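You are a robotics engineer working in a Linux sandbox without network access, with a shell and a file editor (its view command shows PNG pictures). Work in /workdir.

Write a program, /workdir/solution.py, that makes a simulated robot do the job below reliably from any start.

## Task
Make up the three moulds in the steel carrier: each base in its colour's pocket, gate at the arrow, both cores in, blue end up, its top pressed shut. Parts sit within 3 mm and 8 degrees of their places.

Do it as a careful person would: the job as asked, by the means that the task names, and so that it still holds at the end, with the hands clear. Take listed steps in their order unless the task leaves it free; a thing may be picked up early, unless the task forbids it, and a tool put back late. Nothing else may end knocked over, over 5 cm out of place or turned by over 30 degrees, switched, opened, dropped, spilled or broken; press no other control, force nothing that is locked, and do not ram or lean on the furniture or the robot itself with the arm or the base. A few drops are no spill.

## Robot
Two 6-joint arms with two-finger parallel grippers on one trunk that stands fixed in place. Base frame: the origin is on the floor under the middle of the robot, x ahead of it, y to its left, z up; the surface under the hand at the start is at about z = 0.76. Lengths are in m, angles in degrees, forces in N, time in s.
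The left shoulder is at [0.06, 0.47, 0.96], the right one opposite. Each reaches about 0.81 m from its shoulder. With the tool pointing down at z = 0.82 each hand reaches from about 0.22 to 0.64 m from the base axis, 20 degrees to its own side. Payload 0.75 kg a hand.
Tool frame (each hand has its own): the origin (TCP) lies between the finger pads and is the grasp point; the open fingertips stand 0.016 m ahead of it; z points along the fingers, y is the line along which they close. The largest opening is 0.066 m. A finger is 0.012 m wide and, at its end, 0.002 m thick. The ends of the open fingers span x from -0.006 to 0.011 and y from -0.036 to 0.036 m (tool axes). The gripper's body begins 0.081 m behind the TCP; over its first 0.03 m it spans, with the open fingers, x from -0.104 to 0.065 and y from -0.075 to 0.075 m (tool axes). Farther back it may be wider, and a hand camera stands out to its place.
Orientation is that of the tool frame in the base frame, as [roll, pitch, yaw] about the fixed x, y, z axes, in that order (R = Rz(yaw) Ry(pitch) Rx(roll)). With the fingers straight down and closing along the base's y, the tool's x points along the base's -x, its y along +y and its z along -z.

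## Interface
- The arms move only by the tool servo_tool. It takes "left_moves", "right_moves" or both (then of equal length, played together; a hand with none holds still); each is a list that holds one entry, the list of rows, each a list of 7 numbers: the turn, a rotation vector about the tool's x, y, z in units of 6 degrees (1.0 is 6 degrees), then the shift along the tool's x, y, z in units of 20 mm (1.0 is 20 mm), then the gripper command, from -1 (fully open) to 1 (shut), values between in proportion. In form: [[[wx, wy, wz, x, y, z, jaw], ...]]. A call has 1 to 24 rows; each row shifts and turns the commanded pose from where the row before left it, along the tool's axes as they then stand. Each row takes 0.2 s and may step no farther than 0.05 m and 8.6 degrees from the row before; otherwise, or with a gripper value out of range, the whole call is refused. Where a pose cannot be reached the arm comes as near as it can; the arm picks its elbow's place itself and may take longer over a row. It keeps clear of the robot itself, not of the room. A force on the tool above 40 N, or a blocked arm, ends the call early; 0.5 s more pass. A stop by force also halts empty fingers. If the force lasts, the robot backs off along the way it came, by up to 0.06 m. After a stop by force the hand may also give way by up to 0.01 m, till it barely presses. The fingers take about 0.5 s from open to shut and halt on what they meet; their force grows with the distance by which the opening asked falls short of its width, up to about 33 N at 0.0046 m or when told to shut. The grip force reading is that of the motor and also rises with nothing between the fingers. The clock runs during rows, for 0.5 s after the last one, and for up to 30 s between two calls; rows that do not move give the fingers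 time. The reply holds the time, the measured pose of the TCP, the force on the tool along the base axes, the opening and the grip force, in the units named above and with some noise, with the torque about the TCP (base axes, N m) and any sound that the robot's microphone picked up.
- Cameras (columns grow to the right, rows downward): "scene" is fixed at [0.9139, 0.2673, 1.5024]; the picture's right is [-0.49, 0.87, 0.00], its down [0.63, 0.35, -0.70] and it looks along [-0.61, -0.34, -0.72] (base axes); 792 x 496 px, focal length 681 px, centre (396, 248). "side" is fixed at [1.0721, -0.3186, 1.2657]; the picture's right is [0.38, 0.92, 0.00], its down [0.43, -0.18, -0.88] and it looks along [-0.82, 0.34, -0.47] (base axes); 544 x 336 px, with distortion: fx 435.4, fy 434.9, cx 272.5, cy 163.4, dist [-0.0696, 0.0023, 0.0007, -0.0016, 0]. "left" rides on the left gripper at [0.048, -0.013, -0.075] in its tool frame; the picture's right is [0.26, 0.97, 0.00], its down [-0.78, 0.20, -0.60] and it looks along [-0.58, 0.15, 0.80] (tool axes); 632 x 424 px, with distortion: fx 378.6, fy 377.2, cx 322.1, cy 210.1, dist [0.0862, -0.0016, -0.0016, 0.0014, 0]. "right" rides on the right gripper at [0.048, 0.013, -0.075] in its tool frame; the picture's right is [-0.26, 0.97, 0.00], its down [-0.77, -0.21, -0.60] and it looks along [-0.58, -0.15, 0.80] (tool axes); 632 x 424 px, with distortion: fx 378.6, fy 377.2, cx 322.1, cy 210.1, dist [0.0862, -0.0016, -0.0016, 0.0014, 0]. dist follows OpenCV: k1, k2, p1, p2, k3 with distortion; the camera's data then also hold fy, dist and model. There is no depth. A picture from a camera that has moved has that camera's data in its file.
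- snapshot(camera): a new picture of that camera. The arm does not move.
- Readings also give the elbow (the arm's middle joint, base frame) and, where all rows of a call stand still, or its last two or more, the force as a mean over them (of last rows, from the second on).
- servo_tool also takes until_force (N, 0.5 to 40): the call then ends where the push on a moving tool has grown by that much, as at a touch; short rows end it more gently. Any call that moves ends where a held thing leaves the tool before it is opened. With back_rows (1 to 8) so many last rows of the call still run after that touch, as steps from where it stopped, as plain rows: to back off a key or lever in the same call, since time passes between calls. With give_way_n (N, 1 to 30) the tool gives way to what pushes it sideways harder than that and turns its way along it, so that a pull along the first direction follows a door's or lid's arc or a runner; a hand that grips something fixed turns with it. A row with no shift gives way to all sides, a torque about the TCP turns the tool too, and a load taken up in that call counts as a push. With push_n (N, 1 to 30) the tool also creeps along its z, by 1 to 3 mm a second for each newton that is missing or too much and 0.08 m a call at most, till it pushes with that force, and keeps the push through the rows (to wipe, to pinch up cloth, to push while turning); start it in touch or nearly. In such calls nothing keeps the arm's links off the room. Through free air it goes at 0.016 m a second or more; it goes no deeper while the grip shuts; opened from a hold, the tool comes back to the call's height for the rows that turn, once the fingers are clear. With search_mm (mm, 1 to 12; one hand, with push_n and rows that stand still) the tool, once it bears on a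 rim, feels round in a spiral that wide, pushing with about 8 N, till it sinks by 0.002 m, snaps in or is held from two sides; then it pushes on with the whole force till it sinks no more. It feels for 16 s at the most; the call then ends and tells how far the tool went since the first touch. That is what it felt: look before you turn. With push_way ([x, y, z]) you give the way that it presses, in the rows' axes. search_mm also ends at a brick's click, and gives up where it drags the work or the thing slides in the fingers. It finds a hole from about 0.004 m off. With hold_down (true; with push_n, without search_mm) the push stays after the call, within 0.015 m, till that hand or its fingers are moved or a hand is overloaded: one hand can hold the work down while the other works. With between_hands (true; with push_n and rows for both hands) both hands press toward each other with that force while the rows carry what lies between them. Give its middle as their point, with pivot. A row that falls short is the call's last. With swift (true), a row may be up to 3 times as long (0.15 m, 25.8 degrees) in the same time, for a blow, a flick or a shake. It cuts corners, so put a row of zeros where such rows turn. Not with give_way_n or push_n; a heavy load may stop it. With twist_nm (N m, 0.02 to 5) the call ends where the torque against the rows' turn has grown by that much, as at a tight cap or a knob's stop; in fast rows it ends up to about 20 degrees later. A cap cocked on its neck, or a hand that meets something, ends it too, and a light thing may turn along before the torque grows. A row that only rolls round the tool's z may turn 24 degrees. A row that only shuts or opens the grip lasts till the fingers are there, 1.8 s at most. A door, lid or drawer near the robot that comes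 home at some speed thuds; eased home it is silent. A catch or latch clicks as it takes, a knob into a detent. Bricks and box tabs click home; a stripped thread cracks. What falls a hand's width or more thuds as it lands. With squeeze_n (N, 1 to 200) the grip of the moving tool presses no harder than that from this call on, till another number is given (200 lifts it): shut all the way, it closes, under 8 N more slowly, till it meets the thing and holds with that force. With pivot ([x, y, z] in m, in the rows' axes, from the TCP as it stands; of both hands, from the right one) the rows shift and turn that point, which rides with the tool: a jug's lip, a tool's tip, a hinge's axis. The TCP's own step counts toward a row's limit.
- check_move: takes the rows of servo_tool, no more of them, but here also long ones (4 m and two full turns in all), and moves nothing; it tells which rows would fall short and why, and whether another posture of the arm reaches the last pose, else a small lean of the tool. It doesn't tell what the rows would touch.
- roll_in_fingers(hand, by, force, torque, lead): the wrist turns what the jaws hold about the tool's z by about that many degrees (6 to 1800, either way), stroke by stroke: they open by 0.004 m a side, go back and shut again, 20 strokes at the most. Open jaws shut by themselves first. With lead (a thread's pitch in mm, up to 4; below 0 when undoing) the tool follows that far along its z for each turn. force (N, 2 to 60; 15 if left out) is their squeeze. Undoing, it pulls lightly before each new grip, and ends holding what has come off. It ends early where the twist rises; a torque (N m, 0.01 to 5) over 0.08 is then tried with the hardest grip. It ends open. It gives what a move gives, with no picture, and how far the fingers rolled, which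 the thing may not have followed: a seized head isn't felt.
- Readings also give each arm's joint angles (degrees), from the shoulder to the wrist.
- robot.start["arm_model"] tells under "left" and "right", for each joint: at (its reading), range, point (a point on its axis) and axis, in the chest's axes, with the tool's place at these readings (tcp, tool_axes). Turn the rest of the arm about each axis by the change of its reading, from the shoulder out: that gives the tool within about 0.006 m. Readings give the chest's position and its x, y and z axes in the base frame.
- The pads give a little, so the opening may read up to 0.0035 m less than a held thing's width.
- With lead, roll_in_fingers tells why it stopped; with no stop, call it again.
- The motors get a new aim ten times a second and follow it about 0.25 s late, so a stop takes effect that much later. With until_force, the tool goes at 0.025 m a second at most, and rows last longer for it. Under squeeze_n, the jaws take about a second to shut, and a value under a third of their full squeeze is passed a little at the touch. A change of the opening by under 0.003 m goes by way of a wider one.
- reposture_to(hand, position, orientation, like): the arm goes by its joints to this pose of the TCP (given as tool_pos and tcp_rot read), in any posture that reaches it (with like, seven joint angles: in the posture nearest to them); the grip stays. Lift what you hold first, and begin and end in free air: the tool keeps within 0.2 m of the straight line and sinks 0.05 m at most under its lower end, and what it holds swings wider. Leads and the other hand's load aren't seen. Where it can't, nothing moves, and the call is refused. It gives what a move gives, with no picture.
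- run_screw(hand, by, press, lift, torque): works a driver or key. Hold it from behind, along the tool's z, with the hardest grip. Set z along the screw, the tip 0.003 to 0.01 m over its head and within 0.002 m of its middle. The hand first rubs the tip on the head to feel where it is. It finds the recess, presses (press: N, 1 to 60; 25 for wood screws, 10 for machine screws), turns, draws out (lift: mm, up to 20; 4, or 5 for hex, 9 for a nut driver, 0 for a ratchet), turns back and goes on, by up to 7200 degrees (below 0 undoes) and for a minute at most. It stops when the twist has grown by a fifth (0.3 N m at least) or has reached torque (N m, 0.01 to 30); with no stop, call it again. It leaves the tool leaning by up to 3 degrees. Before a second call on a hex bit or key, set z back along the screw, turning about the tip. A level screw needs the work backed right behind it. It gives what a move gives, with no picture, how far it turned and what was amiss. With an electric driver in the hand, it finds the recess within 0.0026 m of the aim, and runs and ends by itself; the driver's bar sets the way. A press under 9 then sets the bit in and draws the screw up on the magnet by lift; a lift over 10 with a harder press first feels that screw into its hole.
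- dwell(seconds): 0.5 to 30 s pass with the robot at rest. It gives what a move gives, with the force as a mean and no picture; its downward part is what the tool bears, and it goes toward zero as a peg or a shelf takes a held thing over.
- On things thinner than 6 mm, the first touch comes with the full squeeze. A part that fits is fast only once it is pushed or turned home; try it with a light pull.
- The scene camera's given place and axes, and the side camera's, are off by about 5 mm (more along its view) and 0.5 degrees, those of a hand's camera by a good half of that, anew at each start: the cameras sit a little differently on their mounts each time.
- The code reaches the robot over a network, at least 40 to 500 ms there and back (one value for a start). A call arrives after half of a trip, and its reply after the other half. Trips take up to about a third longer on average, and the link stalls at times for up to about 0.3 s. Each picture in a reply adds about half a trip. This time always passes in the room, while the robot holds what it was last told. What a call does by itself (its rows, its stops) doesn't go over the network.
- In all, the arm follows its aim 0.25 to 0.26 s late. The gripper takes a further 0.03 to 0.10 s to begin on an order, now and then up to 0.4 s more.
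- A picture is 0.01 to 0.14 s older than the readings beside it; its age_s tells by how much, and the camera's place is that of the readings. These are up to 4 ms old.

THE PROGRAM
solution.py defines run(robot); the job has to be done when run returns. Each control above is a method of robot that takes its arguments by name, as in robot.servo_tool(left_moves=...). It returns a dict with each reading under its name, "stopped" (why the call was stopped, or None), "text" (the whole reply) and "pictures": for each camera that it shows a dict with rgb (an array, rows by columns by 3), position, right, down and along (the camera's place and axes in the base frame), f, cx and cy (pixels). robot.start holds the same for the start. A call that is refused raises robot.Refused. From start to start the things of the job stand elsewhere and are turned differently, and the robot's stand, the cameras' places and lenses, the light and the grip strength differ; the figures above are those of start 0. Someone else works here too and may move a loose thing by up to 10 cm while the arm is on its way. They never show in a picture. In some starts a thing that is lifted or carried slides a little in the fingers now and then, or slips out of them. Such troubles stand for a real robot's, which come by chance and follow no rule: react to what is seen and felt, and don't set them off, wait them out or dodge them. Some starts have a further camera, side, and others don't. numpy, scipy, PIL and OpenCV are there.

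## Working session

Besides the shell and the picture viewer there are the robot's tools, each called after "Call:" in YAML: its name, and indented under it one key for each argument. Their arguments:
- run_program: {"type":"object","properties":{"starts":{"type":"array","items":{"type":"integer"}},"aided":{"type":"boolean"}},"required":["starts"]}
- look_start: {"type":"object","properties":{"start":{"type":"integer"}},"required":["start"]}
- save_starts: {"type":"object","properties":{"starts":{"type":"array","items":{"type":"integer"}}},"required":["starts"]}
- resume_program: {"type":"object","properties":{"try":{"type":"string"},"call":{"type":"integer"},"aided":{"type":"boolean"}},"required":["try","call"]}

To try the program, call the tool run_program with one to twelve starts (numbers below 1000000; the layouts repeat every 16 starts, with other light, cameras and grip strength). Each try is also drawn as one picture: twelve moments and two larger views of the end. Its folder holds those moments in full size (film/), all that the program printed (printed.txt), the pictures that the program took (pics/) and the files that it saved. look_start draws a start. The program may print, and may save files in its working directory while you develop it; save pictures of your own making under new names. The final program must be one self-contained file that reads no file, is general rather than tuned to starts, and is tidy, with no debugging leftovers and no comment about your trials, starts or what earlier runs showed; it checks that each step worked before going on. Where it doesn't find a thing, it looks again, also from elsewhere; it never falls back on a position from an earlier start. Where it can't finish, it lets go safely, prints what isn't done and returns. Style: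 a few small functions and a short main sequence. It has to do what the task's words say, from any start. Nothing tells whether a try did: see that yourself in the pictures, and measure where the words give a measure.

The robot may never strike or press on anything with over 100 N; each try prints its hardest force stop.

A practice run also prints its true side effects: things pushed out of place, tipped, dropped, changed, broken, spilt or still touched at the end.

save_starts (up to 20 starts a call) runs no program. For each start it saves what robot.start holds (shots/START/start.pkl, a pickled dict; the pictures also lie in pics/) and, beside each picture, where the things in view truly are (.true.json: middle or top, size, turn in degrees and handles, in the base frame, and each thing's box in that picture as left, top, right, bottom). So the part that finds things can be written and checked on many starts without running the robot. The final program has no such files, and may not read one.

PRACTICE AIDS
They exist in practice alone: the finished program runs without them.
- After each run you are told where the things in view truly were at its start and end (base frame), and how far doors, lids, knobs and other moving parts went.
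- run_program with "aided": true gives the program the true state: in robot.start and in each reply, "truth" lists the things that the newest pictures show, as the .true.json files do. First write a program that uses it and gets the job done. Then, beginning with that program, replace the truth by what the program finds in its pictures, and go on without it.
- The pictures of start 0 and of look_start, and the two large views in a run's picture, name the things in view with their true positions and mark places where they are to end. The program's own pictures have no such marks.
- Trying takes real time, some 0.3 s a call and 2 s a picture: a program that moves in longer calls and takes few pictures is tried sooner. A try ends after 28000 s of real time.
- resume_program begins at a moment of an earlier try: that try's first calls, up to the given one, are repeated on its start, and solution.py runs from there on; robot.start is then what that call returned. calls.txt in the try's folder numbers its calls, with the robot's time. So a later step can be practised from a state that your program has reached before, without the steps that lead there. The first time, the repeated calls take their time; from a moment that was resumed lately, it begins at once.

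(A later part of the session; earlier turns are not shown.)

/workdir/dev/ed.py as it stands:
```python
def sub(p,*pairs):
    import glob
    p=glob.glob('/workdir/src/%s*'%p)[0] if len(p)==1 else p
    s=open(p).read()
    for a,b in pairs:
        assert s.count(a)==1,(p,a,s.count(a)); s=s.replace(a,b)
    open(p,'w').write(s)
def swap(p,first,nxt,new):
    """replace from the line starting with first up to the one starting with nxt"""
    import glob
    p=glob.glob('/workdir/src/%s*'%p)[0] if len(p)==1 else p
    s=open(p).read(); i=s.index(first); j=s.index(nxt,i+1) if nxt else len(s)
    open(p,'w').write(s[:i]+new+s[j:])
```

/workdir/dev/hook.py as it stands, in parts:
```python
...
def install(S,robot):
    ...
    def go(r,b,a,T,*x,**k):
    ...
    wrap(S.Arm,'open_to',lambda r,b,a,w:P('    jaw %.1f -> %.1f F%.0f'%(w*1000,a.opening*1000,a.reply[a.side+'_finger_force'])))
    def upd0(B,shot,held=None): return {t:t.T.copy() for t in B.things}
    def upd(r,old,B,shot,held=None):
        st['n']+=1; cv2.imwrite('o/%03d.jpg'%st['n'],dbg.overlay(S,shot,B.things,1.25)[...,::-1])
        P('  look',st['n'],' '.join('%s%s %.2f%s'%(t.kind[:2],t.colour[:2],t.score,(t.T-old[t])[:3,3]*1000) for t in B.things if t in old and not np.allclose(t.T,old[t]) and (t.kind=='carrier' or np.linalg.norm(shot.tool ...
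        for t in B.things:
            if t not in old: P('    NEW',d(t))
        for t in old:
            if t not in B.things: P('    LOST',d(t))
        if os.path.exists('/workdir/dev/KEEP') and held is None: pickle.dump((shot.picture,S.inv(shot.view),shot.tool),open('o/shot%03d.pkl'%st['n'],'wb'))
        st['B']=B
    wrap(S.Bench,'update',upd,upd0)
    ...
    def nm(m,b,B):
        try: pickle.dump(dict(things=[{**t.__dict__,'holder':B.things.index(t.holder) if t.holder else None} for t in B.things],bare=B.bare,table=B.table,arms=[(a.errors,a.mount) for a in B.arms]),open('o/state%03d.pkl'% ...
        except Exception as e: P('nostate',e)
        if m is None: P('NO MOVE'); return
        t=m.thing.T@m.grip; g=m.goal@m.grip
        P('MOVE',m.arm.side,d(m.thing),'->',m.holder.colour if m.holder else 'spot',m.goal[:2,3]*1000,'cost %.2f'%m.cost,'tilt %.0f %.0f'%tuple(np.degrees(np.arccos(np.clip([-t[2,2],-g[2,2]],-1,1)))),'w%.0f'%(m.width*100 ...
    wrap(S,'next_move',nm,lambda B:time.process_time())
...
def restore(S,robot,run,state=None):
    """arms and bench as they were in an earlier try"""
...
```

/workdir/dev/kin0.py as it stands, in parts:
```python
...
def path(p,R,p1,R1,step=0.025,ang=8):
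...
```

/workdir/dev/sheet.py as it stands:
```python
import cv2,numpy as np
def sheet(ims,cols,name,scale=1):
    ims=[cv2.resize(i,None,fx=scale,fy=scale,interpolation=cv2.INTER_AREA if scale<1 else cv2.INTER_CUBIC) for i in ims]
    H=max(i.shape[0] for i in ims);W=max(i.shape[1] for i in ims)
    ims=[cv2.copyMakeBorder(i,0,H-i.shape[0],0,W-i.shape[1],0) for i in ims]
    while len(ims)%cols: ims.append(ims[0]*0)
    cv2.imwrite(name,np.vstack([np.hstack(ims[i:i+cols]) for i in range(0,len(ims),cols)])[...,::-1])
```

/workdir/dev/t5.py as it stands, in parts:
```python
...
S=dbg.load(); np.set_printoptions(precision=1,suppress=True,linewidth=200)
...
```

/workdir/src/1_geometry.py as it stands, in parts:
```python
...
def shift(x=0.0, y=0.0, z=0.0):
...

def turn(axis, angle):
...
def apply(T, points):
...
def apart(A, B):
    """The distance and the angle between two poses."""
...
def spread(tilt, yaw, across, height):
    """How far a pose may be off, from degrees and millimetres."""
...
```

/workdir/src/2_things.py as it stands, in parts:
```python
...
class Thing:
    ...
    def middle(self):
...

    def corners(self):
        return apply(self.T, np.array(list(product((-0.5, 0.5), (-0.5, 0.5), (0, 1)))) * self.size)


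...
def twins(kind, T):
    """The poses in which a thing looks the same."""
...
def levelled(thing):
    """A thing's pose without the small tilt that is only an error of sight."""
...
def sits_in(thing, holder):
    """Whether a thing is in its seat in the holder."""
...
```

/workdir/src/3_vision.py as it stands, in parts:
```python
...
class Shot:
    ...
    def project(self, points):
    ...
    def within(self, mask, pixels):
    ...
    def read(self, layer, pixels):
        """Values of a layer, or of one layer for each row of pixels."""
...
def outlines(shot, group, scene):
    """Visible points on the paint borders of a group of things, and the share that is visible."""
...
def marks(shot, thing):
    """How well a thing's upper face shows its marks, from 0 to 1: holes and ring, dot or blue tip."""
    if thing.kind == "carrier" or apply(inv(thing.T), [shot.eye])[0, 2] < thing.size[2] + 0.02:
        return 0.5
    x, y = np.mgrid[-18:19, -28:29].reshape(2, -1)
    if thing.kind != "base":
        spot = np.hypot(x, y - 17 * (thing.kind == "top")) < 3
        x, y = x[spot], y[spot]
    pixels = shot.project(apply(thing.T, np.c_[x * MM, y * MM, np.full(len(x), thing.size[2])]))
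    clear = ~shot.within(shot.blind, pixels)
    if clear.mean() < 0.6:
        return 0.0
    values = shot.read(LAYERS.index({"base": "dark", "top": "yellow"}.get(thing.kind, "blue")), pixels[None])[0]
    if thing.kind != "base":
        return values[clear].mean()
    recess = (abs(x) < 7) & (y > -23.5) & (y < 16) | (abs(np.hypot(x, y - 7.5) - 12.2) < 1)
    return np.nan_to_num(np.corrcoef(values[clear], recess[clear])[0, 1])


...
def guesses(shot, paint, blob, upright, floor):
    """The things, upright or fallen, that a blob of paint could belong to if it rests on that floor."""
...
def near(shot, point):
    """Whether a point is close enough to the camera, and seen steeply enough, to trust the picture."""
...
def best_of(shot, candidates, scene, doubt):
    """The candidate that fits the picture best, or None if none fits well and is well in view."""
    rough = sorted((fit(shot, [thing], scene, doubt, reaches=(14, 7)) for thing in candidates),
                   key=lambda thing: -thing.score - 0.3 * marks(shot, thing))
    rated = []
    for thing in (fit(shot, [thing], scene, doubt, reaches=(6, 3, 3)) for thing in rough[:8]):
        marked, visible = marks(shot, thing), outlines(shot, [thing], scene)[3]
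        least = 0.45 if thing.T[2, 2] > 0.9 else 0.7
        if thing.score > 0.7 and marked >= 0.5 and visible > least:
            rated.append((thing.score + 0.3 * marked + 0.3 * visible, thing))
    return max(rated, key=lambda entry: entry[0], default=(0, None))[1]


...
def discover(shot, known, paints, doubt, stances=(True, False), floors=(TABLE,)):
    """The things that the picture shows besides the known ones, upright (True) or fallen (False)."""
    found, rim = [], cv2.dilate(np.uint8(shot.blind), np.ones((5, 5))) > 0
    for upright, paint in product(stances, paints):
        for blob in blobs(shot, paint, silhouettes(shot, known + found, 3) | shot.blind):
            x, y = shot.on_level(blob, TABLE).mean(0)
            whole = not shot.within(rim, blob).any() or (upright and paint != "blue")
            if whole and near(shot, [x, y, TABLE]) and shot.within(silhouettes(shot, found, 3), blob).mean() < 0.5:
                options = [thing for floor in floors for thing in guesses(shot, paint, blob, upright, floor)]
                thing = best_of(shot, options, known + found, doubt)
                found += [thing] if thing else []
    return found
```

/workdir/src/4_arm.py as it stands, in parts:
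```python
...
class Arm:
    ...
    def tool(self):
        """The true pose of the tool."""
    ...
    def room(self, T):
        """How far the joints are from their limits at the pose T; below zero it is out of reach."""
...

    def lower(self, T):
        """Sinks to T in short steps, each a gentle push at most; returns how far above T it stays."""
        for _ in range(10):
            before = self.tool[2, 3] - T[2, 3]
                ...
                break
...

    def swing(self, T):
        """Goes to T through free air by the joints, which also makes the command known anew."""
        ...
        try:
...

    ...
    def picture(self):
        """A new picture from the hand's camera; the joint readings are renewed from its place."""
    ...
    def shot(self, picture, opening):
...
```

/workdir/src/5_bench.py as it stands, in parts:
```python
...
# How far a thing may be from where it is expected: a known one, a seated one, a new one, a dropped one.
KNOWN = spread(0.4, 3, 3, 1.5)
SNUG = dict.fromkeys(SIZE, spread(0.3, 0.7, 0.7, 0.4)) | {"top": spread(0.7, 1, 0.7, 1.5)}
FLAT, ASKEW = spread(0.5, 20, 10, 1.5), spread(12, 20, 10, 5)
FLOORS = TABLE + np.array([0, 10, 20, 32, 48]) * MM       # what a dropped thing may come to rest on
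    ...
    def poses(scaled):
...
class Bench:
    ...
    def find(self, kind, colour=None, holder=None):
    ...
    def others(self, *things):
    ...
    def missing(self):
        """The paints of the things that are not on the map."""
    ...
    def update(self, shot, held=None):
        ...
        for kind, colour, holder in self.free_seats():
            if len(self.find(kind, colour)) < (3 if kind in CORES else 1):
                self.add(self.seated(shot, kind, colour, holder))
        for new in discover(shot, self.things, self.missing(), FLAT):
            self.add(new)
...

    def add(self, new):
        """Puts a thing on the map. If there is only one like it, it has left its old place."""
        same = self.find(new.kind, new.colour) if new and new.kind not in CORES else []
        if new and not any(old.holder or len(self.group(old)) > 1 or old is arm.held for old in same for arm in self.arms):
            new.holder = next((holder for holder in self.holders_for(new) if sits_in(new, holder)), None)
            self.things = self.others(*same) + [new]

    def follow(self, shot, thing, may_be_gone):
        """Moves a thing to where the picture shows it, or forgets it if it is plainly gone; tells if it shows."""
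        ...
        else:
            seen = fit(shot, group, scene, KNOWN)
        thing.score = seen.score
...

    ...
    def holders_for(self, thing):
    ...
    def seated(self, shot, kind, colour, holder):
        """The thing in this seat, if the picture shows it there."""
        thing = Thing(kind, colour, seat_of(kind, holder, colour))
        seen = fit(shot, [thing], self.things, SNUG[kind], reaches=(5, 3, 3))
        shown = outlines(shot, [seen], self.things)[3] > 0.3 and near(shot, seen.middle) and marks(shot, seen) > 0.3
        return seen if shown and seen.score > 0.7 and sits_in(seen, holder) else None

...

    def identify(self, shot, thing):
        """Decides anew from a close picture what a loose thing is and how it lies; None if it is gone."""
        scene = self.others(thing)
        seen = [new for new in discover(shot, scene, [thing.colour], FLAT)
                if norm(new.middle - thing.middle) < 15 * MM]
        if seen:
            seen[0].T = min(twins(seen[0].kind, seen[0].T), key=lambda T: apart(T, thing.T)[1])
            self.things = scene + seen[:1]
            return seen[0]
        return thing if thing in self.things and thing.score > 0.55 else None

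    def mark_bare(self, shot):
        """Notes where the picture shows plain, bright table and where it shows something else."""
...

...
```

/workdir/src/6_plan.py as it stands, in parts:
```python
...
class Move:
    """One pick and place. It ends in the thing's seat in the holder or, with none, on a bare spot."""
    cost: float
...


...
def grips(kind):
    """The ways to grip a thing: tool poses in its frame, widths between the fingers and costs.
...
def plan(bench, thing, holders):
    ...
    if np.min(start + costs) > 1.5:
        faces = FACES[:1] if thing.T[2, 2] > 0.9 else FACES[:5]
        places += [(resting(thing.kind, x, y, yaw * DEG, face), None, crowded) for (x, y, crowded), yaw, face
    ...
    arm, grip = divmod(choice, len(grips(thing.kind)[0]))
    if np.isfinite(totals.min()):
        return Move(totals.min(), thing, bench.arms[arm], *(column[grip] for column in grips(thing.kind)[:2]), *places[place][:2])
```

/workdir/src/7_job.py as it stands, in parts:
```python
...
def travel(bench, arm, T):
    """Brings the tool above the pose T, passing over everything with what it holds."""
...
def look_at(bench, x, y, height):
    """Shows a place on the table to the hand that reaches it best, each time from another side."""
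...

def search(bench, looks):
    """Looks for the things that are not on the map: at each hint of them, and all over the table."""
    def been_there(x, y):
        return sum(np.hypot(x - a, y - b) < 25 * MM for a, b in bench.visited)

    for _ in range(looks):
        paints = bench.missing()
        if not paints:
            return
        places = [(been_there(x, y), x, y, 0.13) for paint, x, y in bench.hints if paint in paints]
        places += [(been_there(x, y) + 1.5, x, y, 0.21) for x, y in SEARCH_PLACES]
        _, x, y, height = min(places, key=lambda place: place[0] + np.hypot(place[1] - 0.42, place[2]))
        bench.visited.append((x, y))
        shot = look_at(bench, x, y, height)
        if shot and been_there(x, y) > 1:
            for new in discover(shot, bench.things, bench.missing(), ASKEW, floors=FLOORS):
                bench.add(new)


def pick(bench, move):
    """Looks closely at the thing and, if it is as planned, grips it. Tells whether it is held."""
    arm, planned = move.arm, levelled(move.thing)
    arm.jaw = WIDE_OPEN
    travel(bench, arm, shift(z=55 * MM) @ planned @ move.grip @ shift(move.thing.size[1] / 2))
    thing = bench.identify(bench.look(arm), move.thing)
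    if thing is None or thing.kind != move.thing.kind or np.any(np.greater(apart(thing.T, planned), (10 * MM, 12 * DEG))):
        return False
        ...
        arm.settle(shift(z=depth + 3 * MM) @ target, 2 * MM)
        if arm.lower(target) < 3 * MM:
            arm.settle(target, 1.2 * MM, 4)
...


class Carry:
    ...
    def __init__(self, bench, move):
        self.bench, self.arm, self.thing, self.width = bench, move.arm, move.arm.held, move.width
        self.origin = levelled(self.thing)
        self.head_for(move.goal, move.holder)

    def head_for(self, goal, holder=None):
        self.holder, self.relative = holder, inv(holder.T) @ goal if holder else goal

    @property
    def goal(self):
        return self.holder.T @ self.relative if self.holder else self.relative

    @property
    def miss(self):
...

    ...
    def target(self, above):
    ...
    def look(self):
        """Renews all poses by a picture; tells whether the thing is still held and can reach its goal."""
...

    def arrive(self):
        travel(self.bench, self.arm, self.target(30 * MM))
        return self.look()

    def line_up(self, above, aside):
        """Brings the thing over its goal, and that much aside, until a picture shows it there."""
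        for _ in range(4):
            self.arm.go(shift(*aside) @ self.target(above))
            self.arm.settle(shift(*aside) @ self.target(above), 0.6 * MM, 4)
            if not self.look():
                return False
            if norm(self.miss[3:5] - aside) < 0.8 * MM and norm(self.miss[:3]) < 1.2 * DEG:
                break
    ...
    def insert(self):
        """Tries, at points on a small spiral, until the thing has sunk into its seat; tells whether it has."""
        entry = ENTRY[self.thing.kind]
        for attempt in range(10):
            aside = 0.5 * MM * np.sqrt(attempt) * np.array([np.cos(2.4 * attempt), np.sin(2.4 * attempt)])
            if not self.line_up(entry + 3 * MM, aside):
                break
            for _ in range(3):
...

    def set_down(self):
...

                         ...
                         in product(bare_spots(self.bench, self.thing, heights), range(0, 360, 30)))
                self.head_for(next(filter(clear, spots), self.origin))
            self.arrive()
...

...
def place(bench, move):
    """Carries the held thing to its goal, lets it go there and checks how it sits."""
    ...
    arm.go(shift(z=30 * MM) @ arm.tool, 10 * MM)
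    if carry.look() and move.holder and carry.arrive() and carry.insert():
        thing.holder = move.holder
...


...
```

```bash
cd /workdir; python3 - <<'E'
import sys;sys.path.insert(0,'dev')
from ed import *
swap('4','    def lower(self','    def swing','''    def lower(self, T, free=False):
        """Sinks to T in short steps, each a gentle push at most; returns how far above T it stays."""
        extra = 0
        while (above := self.tool[2, 3] - T[2, 3]) > 2 * MM and extra < 5 * MM:
            self.go(shift(z=max(above - 6 * MM, 0) - extra) @ T, 5 * MM, free)
            stalled = self.tool[2, 3] - T[2, 3] > above - 1.5 * MM
            extra = stalled * (extra + (5 if self.force[2] > 5 else 2.5) * MM)
        return above

''')
sub('5',('''KNOWN = spread(0.4, 3, 3, 1.5)
SNUG = dict.fromkeys(SIZE, spread(0.3, 0.7, 0.7, 0.4)) | {"top": spread(0.7, 1, 0.7, 1.5)}
''','''# The carrier and what sits in it are held so tightly that a glimpse of one corner cannot shift them.
KNOWN = dict.fromkeys(SIZE, spread(0.4, 3, 3, 1.5)) | {"carrier": spread(0.07, 0.12, 0.22, 0.15)}
SNUG = dict.fromkeys(SIZE, spread(0.07, 0.2, 0.15, 0.1)) | {"top": spread(0.2, 0.3, 0.2, 0.35)}
'''),('seen = fit(shot, group, scene, KNOWN)','seen = fit(shot, group, scene, KNOWN[thing.kind])'),
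('seen = fit(shot, [thing], self.things, SNUG[kind], reaches=(5, 3, 3))','seen = fit(shot, [thing], self.things, 4 * SNUG[kind], reaches=(5, 3, 3))'))
sub('6',('''    """One pick and place. It ends in the thing's seat in the holder or, with none, on a bare spot."""''',
'''    """One pick and place. Its goal is the seat, in the holder's frame, or with no holder a bare spot."""'''),
('''    if np.isfinite(totals.min()):
        return Move(totals.min(), thing, bench.arms[arm], *(column[grip] for column in grips(thing.kind)[:2]), *places[place][:2])
''','''    (poses, widths, _, _), (goal, holder, _) = grips(thing.kind), places[place]
    if np.isfinite(totals.min()):
        return Move(totals.min(), thing, bench.arms[arm], poses[grip], widths[grip], inv(holder.T) @ goal if holder else goal, holder)
'''))
sub('7',('''        self.origin = levelled(self.thing)
        self.head_for(move.goal, move.holder)

    def head_for(self, goal, holder=None):
        self.holder, self.relative = holder, inv(holder.T) @ goal if holder else goal
''','''        self.origin, self.holder, self.relative = levelled(self.thing), move.holder, move.goal
'''),('self.head_for(next(filter(clear, spots), self.origin))','self.holder, self.relative = None, next(filter(clear, spots), self.origin)'),
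('if arm.lower(target) < 3 * MM:','if arm.lower(target, free=True) < 3 * MM:'),
('''    def arrive(self):
        travel(self.bench, self.arm, self.target(30 * MM))
        return self.look()
''','''    def arrive(self):
        """Brings the thing high over its goal. A base or a top hides its seat, so it stops beside it for a look."""
        if self.holder and self.thing.kind not in CORES and POCKETS[self.thing.colour]:
            beside = (self.holder.holder or self.holder).T[:3, 0] * POCKETS[self.thing.colour]
            stops = [shift(*side * beside) @ self.target(30 * MM) for side in (-1, 1)]
            for stop in [stop for stop in stops if self.arm.room(stop) > 0][:1]:
                travel(self.bench, self.arm, stop)
                self.look()
        if self.held:
            travel(self.bench, self.arm, self.target(30 * MM))
        return self.look()
'''),
('''        for attempt in range(10):
            aside = 0.5 * MM * np.sqrt(attempt) * np.array([np.cos(2.4 * attempt), np.sin(2.4 * attempt)])
            if not self.line_up(entry + 3 * MM, aside):
''','''        for attempt in range(12):
            aside = 0.45 * MM * np.sqrt(attempt) * np.array([np.cos(2.4 * attempt), np.sin(2.4 * attempt)])
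            if not ((attempt % 3 or self.arrive()) and self.line_up(entry + 4 * MM, aside)):
'''),('move.holder and carry.arrive() and carry.insert()','move.holder and carry.insert()'))
sub('dev/hook.py',("""t=m.thing.T@m.grip; g=m.goal@m.grip""","""G=m.holder.T@m.goal if m.holder else m.goal; t=m.thing.T@m.grip; g=G@m.grip"""),("m.goal[:2,3]*1000","G[:2,3]*1000"),
("""    def upd0(B,shot,held=None): return {t:t.T.copy() for t in B.things}
""","""    ids={}
    def snapmap(B): return [{**t.__dict__,'weight':None,'id':ids.setdefault(t,len(ids)),'holder':ids.setdefault(t.holder,len(ids)) if t.holder else None} for t in B.things]
    def upd0(B,shot,held=None):
        c=st.get('carry'); a=[a for a in B.arms if np.allclose(a.tool,shot.tool,atol=1e-4)]
        pickle.dump(dict(pic={k:v for k,v in shot.picture.items() if k!='rgb'},camera=S.inv(shot.view),tool=shot.tool,opening=a[0].opening if a else .066,side=a[0].side if a else None,
            things=snapmap(B),held=ids.get(held),holder=ids.get(c.holder) if c and held else None,truth=st['truth'],clock=st['clock']),open('o/look%03d.pkl'%(st['n']+1),'wb'))
        return {t:t.T.copy() for t in B.things}
"""),
("""        if os.path.exists('/workdir/dev/KEEP') and held is None: pickle.dump((shot.picture,S.inv(shot.view),shot.tool),open('o/shot%03d.pkl'%st['n'],'wb'))
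""",""))
E
ls runs/012_start29/pics | head -8; ls runs/012_start29/pics | wc -l; cat runs/012_start29/pics/$(ls runs/012_start29/pics | grep json | sed -n 30p) | cut -c1-400; cat dev/t5.py
```

```text
000_left.json
000_left.png
000_right.json
000_right.png
000_scene.json
000_scene.png
000_side.json
000_side.png
476
{"position": [0.2206, 0.0383, 0.9621], "right": [-0.2595, 0.9655, -0.0226], "down": [0.753, 0.217, 0.6213], "along": [0.6048, 0.1443, -0.7832], "f": 378.6, "cx": 322.1, "cy": 210.1, "fy": 377.2, "dist": [0.0862, -0.0016, -0.0016, 0.0014, 0], "model": "radial", "age_s": 0.109}
import sys;sys.path.insert(0,'/workdir/dev')
import dbg,pickle,numpy as np,time,glob,json,cv2
from sheet import sheet
S=dbg.load(); np.set_printoptions(precision=1,suppress=True,linewidth=200)
ims=[]
for f in sorted(glob.glob(sys.argv[1]+'/survey.pkl')):
    d=pickle.load(open(f,'rb')); s=int(f.split('start')[1].split('/')[0])%16; tr=[]
    for c in('scene','left','right','side'):
        try: tr+=json.load(open(f'shots/{s}/pics/000_{c}.true.json'))['things']
        except FileNotFoundError: pass
    TT=dbg.truth_things(S,tr)
    class R: start=d['start']
    A={h:S.Arm(R,h) for h in('left','right')}; si=[]
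    for h,p in d['pics']:
        a=A[h]; a.q=a.inverse(S.camera_of(p)@S.inv(a.given_mount)); shot=a.shot(p,0.066); tool,sc=S.fit_fingers(shot,0.066)
        if sc>a.mount_score: a.mount,a.mount_score=S.inv(shot.view@tool),sc
        si+=[S.sighting(a,shot,t) for t in S.discover(shot,[],S.POCKETS,S.spread(4,20,20,20),[True])]
    S.calibrate(list(A.values()),si); t0=time.time(); B=S.Bench(list(A.values()))
    for h,p in d['pics']: B.update(A[h].shot(p,0.066))
    print(s,len(si),len(B.things),B.missing(),'cpu %.1f'%(time.time()-t0),end=' ')
    for t in B.things:
        u,dd,dy,tilt=dbg.compare(S,t,TT)
        if u[0]!=t.kind or np.linalg.norm(dd)>12 or (abs(dy)>8 and not u[4]) or abs(dd[2])>2.5 or abs(tilt-(u[4] or 0))>10: print('|',t.kind,u[0],u[4],'%.2f'%t.score,dd,round(dy),round(tilt),end=' ')
    t0=time.time(); m=S.next_move(B); print('plan %.1f'%(time.time()-t0),m and (m.thing.kind,m.arm.side,round(m.cost,2)))
    im=np.dstack([B.bare*200,B.bare*200,B.heights(None,0.002)*7000]).astype(np.uint8)
    for x,y,_ in S.bare_spots(B,B.find('broad')[0],B.heights(None,.002)): r,c=S.cells(np.array([x,y])); cv2.circle(im,(int(c),int(r)),2,(255,0,0),-1)
    ims.append(im[::-1,::-1][40:320,50:550])
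sheet(ims,2 if len(ims)<5 else 3,'v/z.png',1.2 if len(ims)<5 else 1)
```

```bash
cd /workdir; cat > dev/rs.py <<'E'
import sys;sys.path.insert(0,'/workdir/dev')
import dbg,hook,pickle,numpy as np,glob,json,cv2
np.set_printoptions(precision=2,suppress=True,linewidth=200)
class NoRobot: start=None
def pics(run):
    for f in sorted(glob.glob(run+'/pics/*.json')):
        if '/000_' in f or 'true' in f: continue
        p=json.load(open(f)); p['file']=f[:-4]+'png'; yield f.split('_')[-1][:-5],p
def load(p): p=dict(p); p['rgb']=cv2.imread(p['file'])[...,::-1].copy(); return p
def first_bench(S,run):
    n=int(sorted(glob.glob(run+'/o/state*.pkl'))[0][-7:-4]); return hook.restore(S,NoRobot,run.split('/')[-1],n),n
E
cat > dev/mk.py <<'E'
from rs import *
from dataclasses import replace
S=dbg.load(); out=[]
for run in sorted(glob.glob('/workdir/runs/01[12]_*')):
    B,n=first_bench(S,run); A={a.side:a for a in B.arms}
    for i,(h,p) in enumerate(list(pics(run))[:n+1]):
        shot=A[h].shot(load(p),0.066)
        for t in B.things:
            if t.kind in('base','top') and S.near(shot,t.middle) and S.outlines(shot,[t],B.others(t))[3]>0.5:
                for name,u in (('base',t),('flip',replace(t,T=t.T@S.turn('z',np.pi)))) if t.kind=='base' else (('top',replace(t,kind='base')),('top',replace(t,kind='base',T=t.T@S.turn('z',np.pi)))):
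                    u=S.fit(shot,[u],B.others(t),S.FLAT,reaches=(7,3,3))
                    x,y=np.mgrid[-18:19,-28:29].reshape(2,-1)
                    px=shot.project(S.apply(u.T,np.c_[x*1e-3,y*1e-3,np.full(len(x),.026)]))
                    out.append((run[-11:],i,name,u.score,~shot.within(shot.blind,px),shot.read(S.DARK,px[None])[0]))
pickle.dump(out,open('/tmp/mk.pkl','wb'))
E
cd dev; time python3 mk.py; cat > mk2.py <<'E'
import pickle,numpy as np,cv2
np.set_printoptions(precision=2,suppress=True,linewidth=200)
D=[d for d in pickle.load(open('/tmp/mk.pkl','rb')) if d[4].mean()>.6]
x,y=np.mgrid[-18:19,-28:29].reshape(2,-1)
r0=((abs(x)<7)&(y>-23.5)&(y<16)|(abs(np.hypot(x,y-7.5)-12.2)<1)).astype(np.float32)
r1=((abs(x)<6.5)&(y>-23.5)&(y<16)&~((y>-7)&(y<-3.7))|(abs(np.hypot(x,y-7.5)-12.2)<1)).astype(np.float32)
def hp(v,c,s):
    if not s: return v
    g=lambda a:cv2.GaussianBlur(np.float32(a).reshape(37,57),(0,0),s).ravel()
    return v-g(v*c)/(g(c)+1e-3)
for nm,r in(('r0',r0),('r1',r1)):
  for s in(0,2,3,5,8):
    R={}
    for d in D:
        c=d[4]; R.setdefault(d[2],[]).append(np.corrcoef(hp(d[5],c,s)[c],hp(r,c,s)[c])[0,1])
    print(nm,s,'base',len(R['base']),np.percentile(R['base'],[0,1,5,20,50]),'flip',np.percentile(R['flip'],[50,95,100]),'top',np.percentile(R['top'],[50,95,100]),'flip wins',np.mean(np.array(R['flip'])[:len(R['base'])]>np.array(R['base'])[:len(R['flip'])]) if len(R['flip'])==len(R['base']) else '')
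print(np.percentile([d[3] for d in D if d[2]=='base'],[0,1,5,20,50]),np.percentile([d[3] for d in D if d[2]=='flip'],[50,95,100]),np.percentile([d[3] for d in D if d[2]=='top'],[50,95,100]))
E
python3 mk2.py
```

```text
r0 0 base 212 [0.42 0.63 0.77 0.8  0.82] flip [0.62 0.67 0.7 ] top [0.22 0.32 0.41] flip wins 
r0 2 base 212 [0.43 0.46 0.48 0.53 0.59] flip [0.17 0.25 0.27] top [-0.01  0.08  0.16] flip wins 
r0 3 base 212 [0.44 0.48 0.5  0.55 0.61] flip [0.22 0.28 0.31] top [-0.03  0.1   0.18] flip wins 
r0 5 base 212 [0.45 0.54 0.57 0.6  0.65] flip [0.31 0.36 0.4 ] top [-0.01  0.11  0.22] flip wins 
r0 8 base 212 [0.51 0.64 0.67 0.7  0.74] flip [0.47 0.52 0.54] top [0.07 0.19 0.3 ] flip wins 
r1 0 base 212 [0.43 0.63 0.78 0.81 0.83] flip [0.59 0.64 0.67] top [0.21 0.32 0.42] flip wins 
r1 2 base 212 [0.48 0.49 0.51 0.56 0.62] flip [0.15 0.21 0.26] top [-0.01  0.08  0.15] flip wins 
r1 3 base 212 [0.48 0.52 0.54 0.58 0.64] flip [0.2  0.26 0.29] top [-0.03  0.09  0.18] flip wins 
r1 5 base 212 [0.49 0.57 0.6  0.63 0.68] flip [0.29 0.34 0.38] top [-0.01  0.12  0.24] flip wins 
r1 8 base 212 [0.54 0.65 0.69 0.73 0.76] flip [0.44 0.49 0.51] top [0.07 0.19 0.31] flip wins 
[0.75 0.78 0.87 0.94 0.96] [0.78 0.82 0.85] [0.53 0.66 0.69]
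real	0m42.379s
user	0m36.551s
sys	0m1.262s
```

```bash
cd /workdir; python3 - <<'E'
import sys;sys.path.insert(0,'dev')
from ed import *
sub('3',('''    recess = (abs(x) < 7) & (y > -23.5) & (y < 16) | (abs(np.hypot(x, y - 7.5) - 12.2) < 1)
    return np.nan_to_num(np.corrcoef(values[clear], recess[clear])[0, 1])
''','''    recess = (abs(x) < 6.5) & (y > -23.5) & (y < 16) & (abs(y + 5.3) > 1.6) | (abs(np.hypot(x, y - 7.5) - 12.2) < 1)
    stack = np.float32([values * clear, recess * clear, clear]).T
    smooth = cv2.GaussianBlur(stack.reshape(37, 57, 3), (0, 0), 3).reshape(-1, 3)[clear]
    detail = stack[clear, :2] - smooth[:, :2] / smooth[:, 2:]       # what is left without the shadows
    return 1.3 * np.nan_to_num(np.corrcoef(detail.T)[0, 1])
'''),
('''        marked, visible = marks(shot, thing), outlines(shot, [thing], scene)[3]
        least = 0.45 if thing.T[2, 2] > 0.9 else 0.7
        if thing.score > 0.7 and marked >= 0.5 and visible > least:
''','''        marked, visible = marks(shot, thing), outlines(shot, [thing], scene)[3]
        least_score, least_visible = (0.7, 0.45) if thing.upright else (0.78, 0.7)
        if thing.score > least_score and marked >= 0.5 and visible > least_visible:
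'''),
('''    found, rim = [], cv2''','''    fixed = {(part.kind, part.colour) for thing in known if thing.holder for part in (thing, thing.holder) if part.kind not in CORES}
    found, rim = [], cv2'''),
('''                options = [thing for floor in floors for thing in guesses(shot, paint, blob, upright, floor)]
''','''                options = [thing for floor in floors for thing in guesses(shot, paint, blob, upright, floor)
                           if (thing.kind, thing.colour) not in fixed]
'''))
sub('2',('''    def corners(self):''','''    @property
    def upright(self):
        return self.T[2, 2] > 0.9

    def corners(self):'''))
sub('6',('FACES[:1] if thing.T[2, 2] > 0.9 else','FACES[:1] if thing.upright else'))
swap('5','    def add(self','    def follow(self','''    def add(self, new):
        """Puts a thing on the map. If there is only one like it, it has left its old place."""
        same = self.find(new.kind, new.colour) if new.kind not in CORES else []
        if not any(arm.held in same for arm in self.arms):
            new.holder = next((holder for holder in self.holders_for(new) if sits_in(new, holder)), None)
            self.things = self.others(*same) + [new]

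''')
swap('5','    def identify(self','    def mark_bare','''    def identify(self, shot, thing):
        """Decides anew from a close picture what a loose thing is and how it lies; None if it is gone."""
        matches = thing in self.things and thing.score > 0.55
        for new in discover(shot, self.others(thing), [thing.colour], FLAT, [True] if matches and thing.upright else [True, False]):
            if new.kind != "carrier" and norm(new.middle - thing.middle) < 15 * MM:
                new.T = min(twins(new.kind, new.T), key=lambda T: apart(T, thing.T)[1])
                self.things = self.others(thing)
                self.add(new)
                return new
        return thing if matches else None

''')
sub('5',('''            if len(self.find(kind, colour)) < (3 if kind in CORES else 1):
                self.add(self.seated(shot, kind, colour, holder))
''','''            if len(self.find(kind, colour)) < (3 if kind in CORES else 1) and (new := self.seated(shot, kind, colour, holder)):
                self.add(new)
'''),('marks(shot, seen) > 0.3','marks(shot, seen) >= 0.5'))
swap('7','def search','def pick','''def search(bench, looks):
    """Looks for the things that are not on the map: at each hint of them, at their like, all over the table."""
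    def been_there(x, y):
        return sum(np.hypot(x - a, y - b) < 25 * MM for a, b in bench.visited)

    for _ in range(looks):
        paints = bench.missing()
        if not paints:
            bench.hints, bench.visited = [], []
            return
        alike = [thing for thing in bench.things if thing.colour in paints and not thing.holder]
        places = [(been_there(x, y), x, y, 0.13) for paint, x, y in bench.hints if paint in paints]
        places += [(2 * been_there(x, y) + 1.5, x, y, 0.21) for x, y in SEARCH_PLACES]
        places += [(2 * been_there(x, y) + 1.7, x, y, 0.13) for x, y, _ in (thing.middle for thing in alike)]
        _, x, y, height = min(places, key=lambda place: place[0] + np.hypot(place[1] - 0.42, place[2]))
        bench.visited.append((x, y))
        if shot := look_at(bench, x, y, height):
            for thing in alike:
                if thing in bench.things and norm(thing.middle[:2] - [x, y]) < 10 * MM:
                    bench.identify(shot, thing)
            if been_there(x, y) > 1:
                for new in discover(shot, bench.things, bench.missing(), ASKEW, floors=FLOORS):
                    bench.add(new)


''')
E
python3 dev/t5.py 'runs/0[01][129]_start*' 2>&1 | cut -c1-200 | tail -30
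```

```text
0 36 13 [] cpu 6.1 | broad broad 0 0.71 [ 2.9 11.3 -5.6] 2 0 | narrow narrow 0 0.72 [ 2.1 10.5 -5.3] 2 0 plan 0.1 ('base', 'left', np.float64(1.78))
4 34 11 ['purple', 'blue'] cpu 6.3 plan 0.0 ('base', 'left', np.float64(1.76))
9 36 12 ['blue'] cpu 5.5 plan 0.1 ('base', 'left', np.float64(1.76))
1 37 12 ['purple'] cpu 6.1 | narrow narrow 0 0.72 [-2.9 -0.8  3.4] -1 0 plan 0.0 ('base', 'left', np.float64(1.75))
2 38 13 [] cpu 6.2 plan 0.0 ('base', 'left', np.float64(1.76))
3 31 13 [] cpu 7.0 plan 0.0 ('base', 'left', np.float64(1.75))
5 39 13 [] cpu 5.2 plan 0.1 ('base', 'left', np.float64(1.78))
6 36 13 [] cpu 4.4 plan 0.0 ('base', 'left', np.float64(1.76))
7 34 13 [] cpu 3.5 plan 0.0 ('base', 'left', np.float64(1.76))
8 35 12 ['blue'] cpu 4.4 | narrow narrow 0 0.76 [-2.2  0.  -4.2] 1 0 plan 0.0 ('base', 'left', np.float64(1.76))
11 36 13 [] cpu 6.7 | narrow narrow 0 0.74 [ 1.8 -2.6 -4.3] 0 0 | narrow narrow 0 0.62 [ 1.5 -1.3 -3.8] 0 0 plan 0.0 ('base', 'left', np.float64(1.76))
10 31 13 [] cpu 6.4 plan 0.1 ('base', 'left', np.float64(1.76))
12 33 13 [] cpu 5.3 plan 0.0 ('base', 'left', np.float64(1.76))
13 32 13 [] cpu 7.4 plan 0.0 ('base', 'left', np.float64(1.76))
14 32 13 [] cpu 5.8 | base base 0 0.97 [ 0.6  6.3 -2.7] 1 0 | narrow narrow 0 0.70 [ 7.   2.9 -5.2] 0 0 plan 0.0 ('base', 'left', np.float64(1.76))
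15 31 11 ['purple', 'blue'] cpu 5.7 plan 0.0 ('base', 'left', np.float64(1.76))
1 29 12 ['purple'] cpu 8.5 plan 0.0 ('base', 'left', np.float64(1.75))
2 34 13 [] cpu 5.5 | broad broad 0 0.83 [ 1.6 -0.1 -5.4] 0 0 plan 0.1 ('base', 'left', np.float64(1.76))
3 27 13 [] cpu 5.8 | broad broad 0 0.74 [ 8.8 -2.6 -3.8] 0 0 plan 0.0 ('base', 'left', np.float64(1.75))
5 39 12 ['blue'] cpu 5.8 | narrow narrow 0 0.75 [ 3.4 -2.3 -3.8] 1 0 plan 0.1 ('base', 'left', np.float64(1.78))
7 37 13 [] cpu 6.1 | narrow narrow 0 0.66 [ 4.  -1.5 -3.6] 1 0 plan 0.0 ('base', 'left', np.float64(1.76))
```

```bash
cd /workdir; cat src/*.py > /tmp/all.py; python3 -m pyflakes /tmp/all.py 2>&1 | head; python3 -c "import ast;ast.parse(open('/tmp/all.py').read())"; grep -n 'def identify' -A12 src/5_bench.py | head -20
```

```text
python3.13: No module named pyflakes
219:    def identify(self, shot, thing):
220-        """Decides anew from a close picture what a loose thing is and how it lies; None if it is gone."""
221-        matches = thing in self.things and thing.score > 0.55
222-        for new in discover(shot, self.others(thing), [thing.colour], FLAT, [True] if matches and thing.upright else [True, False]):
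223-            if new.kind != "carrier" and norm(new.middle - thing.middle) < 15 * MM:
224-                new.T = min(twins(new.kind, new.T), key=lambda T: apart(T, thing.T)[1])
225-                self.things = self.others(thing)
226-                self.add(new)
227-                return new
228-        return thing if matches else None
229-
230-    def mark_bare(self, shot):
231-        """Notes where the picture shows plain, bright table and where it shows something else."""
```

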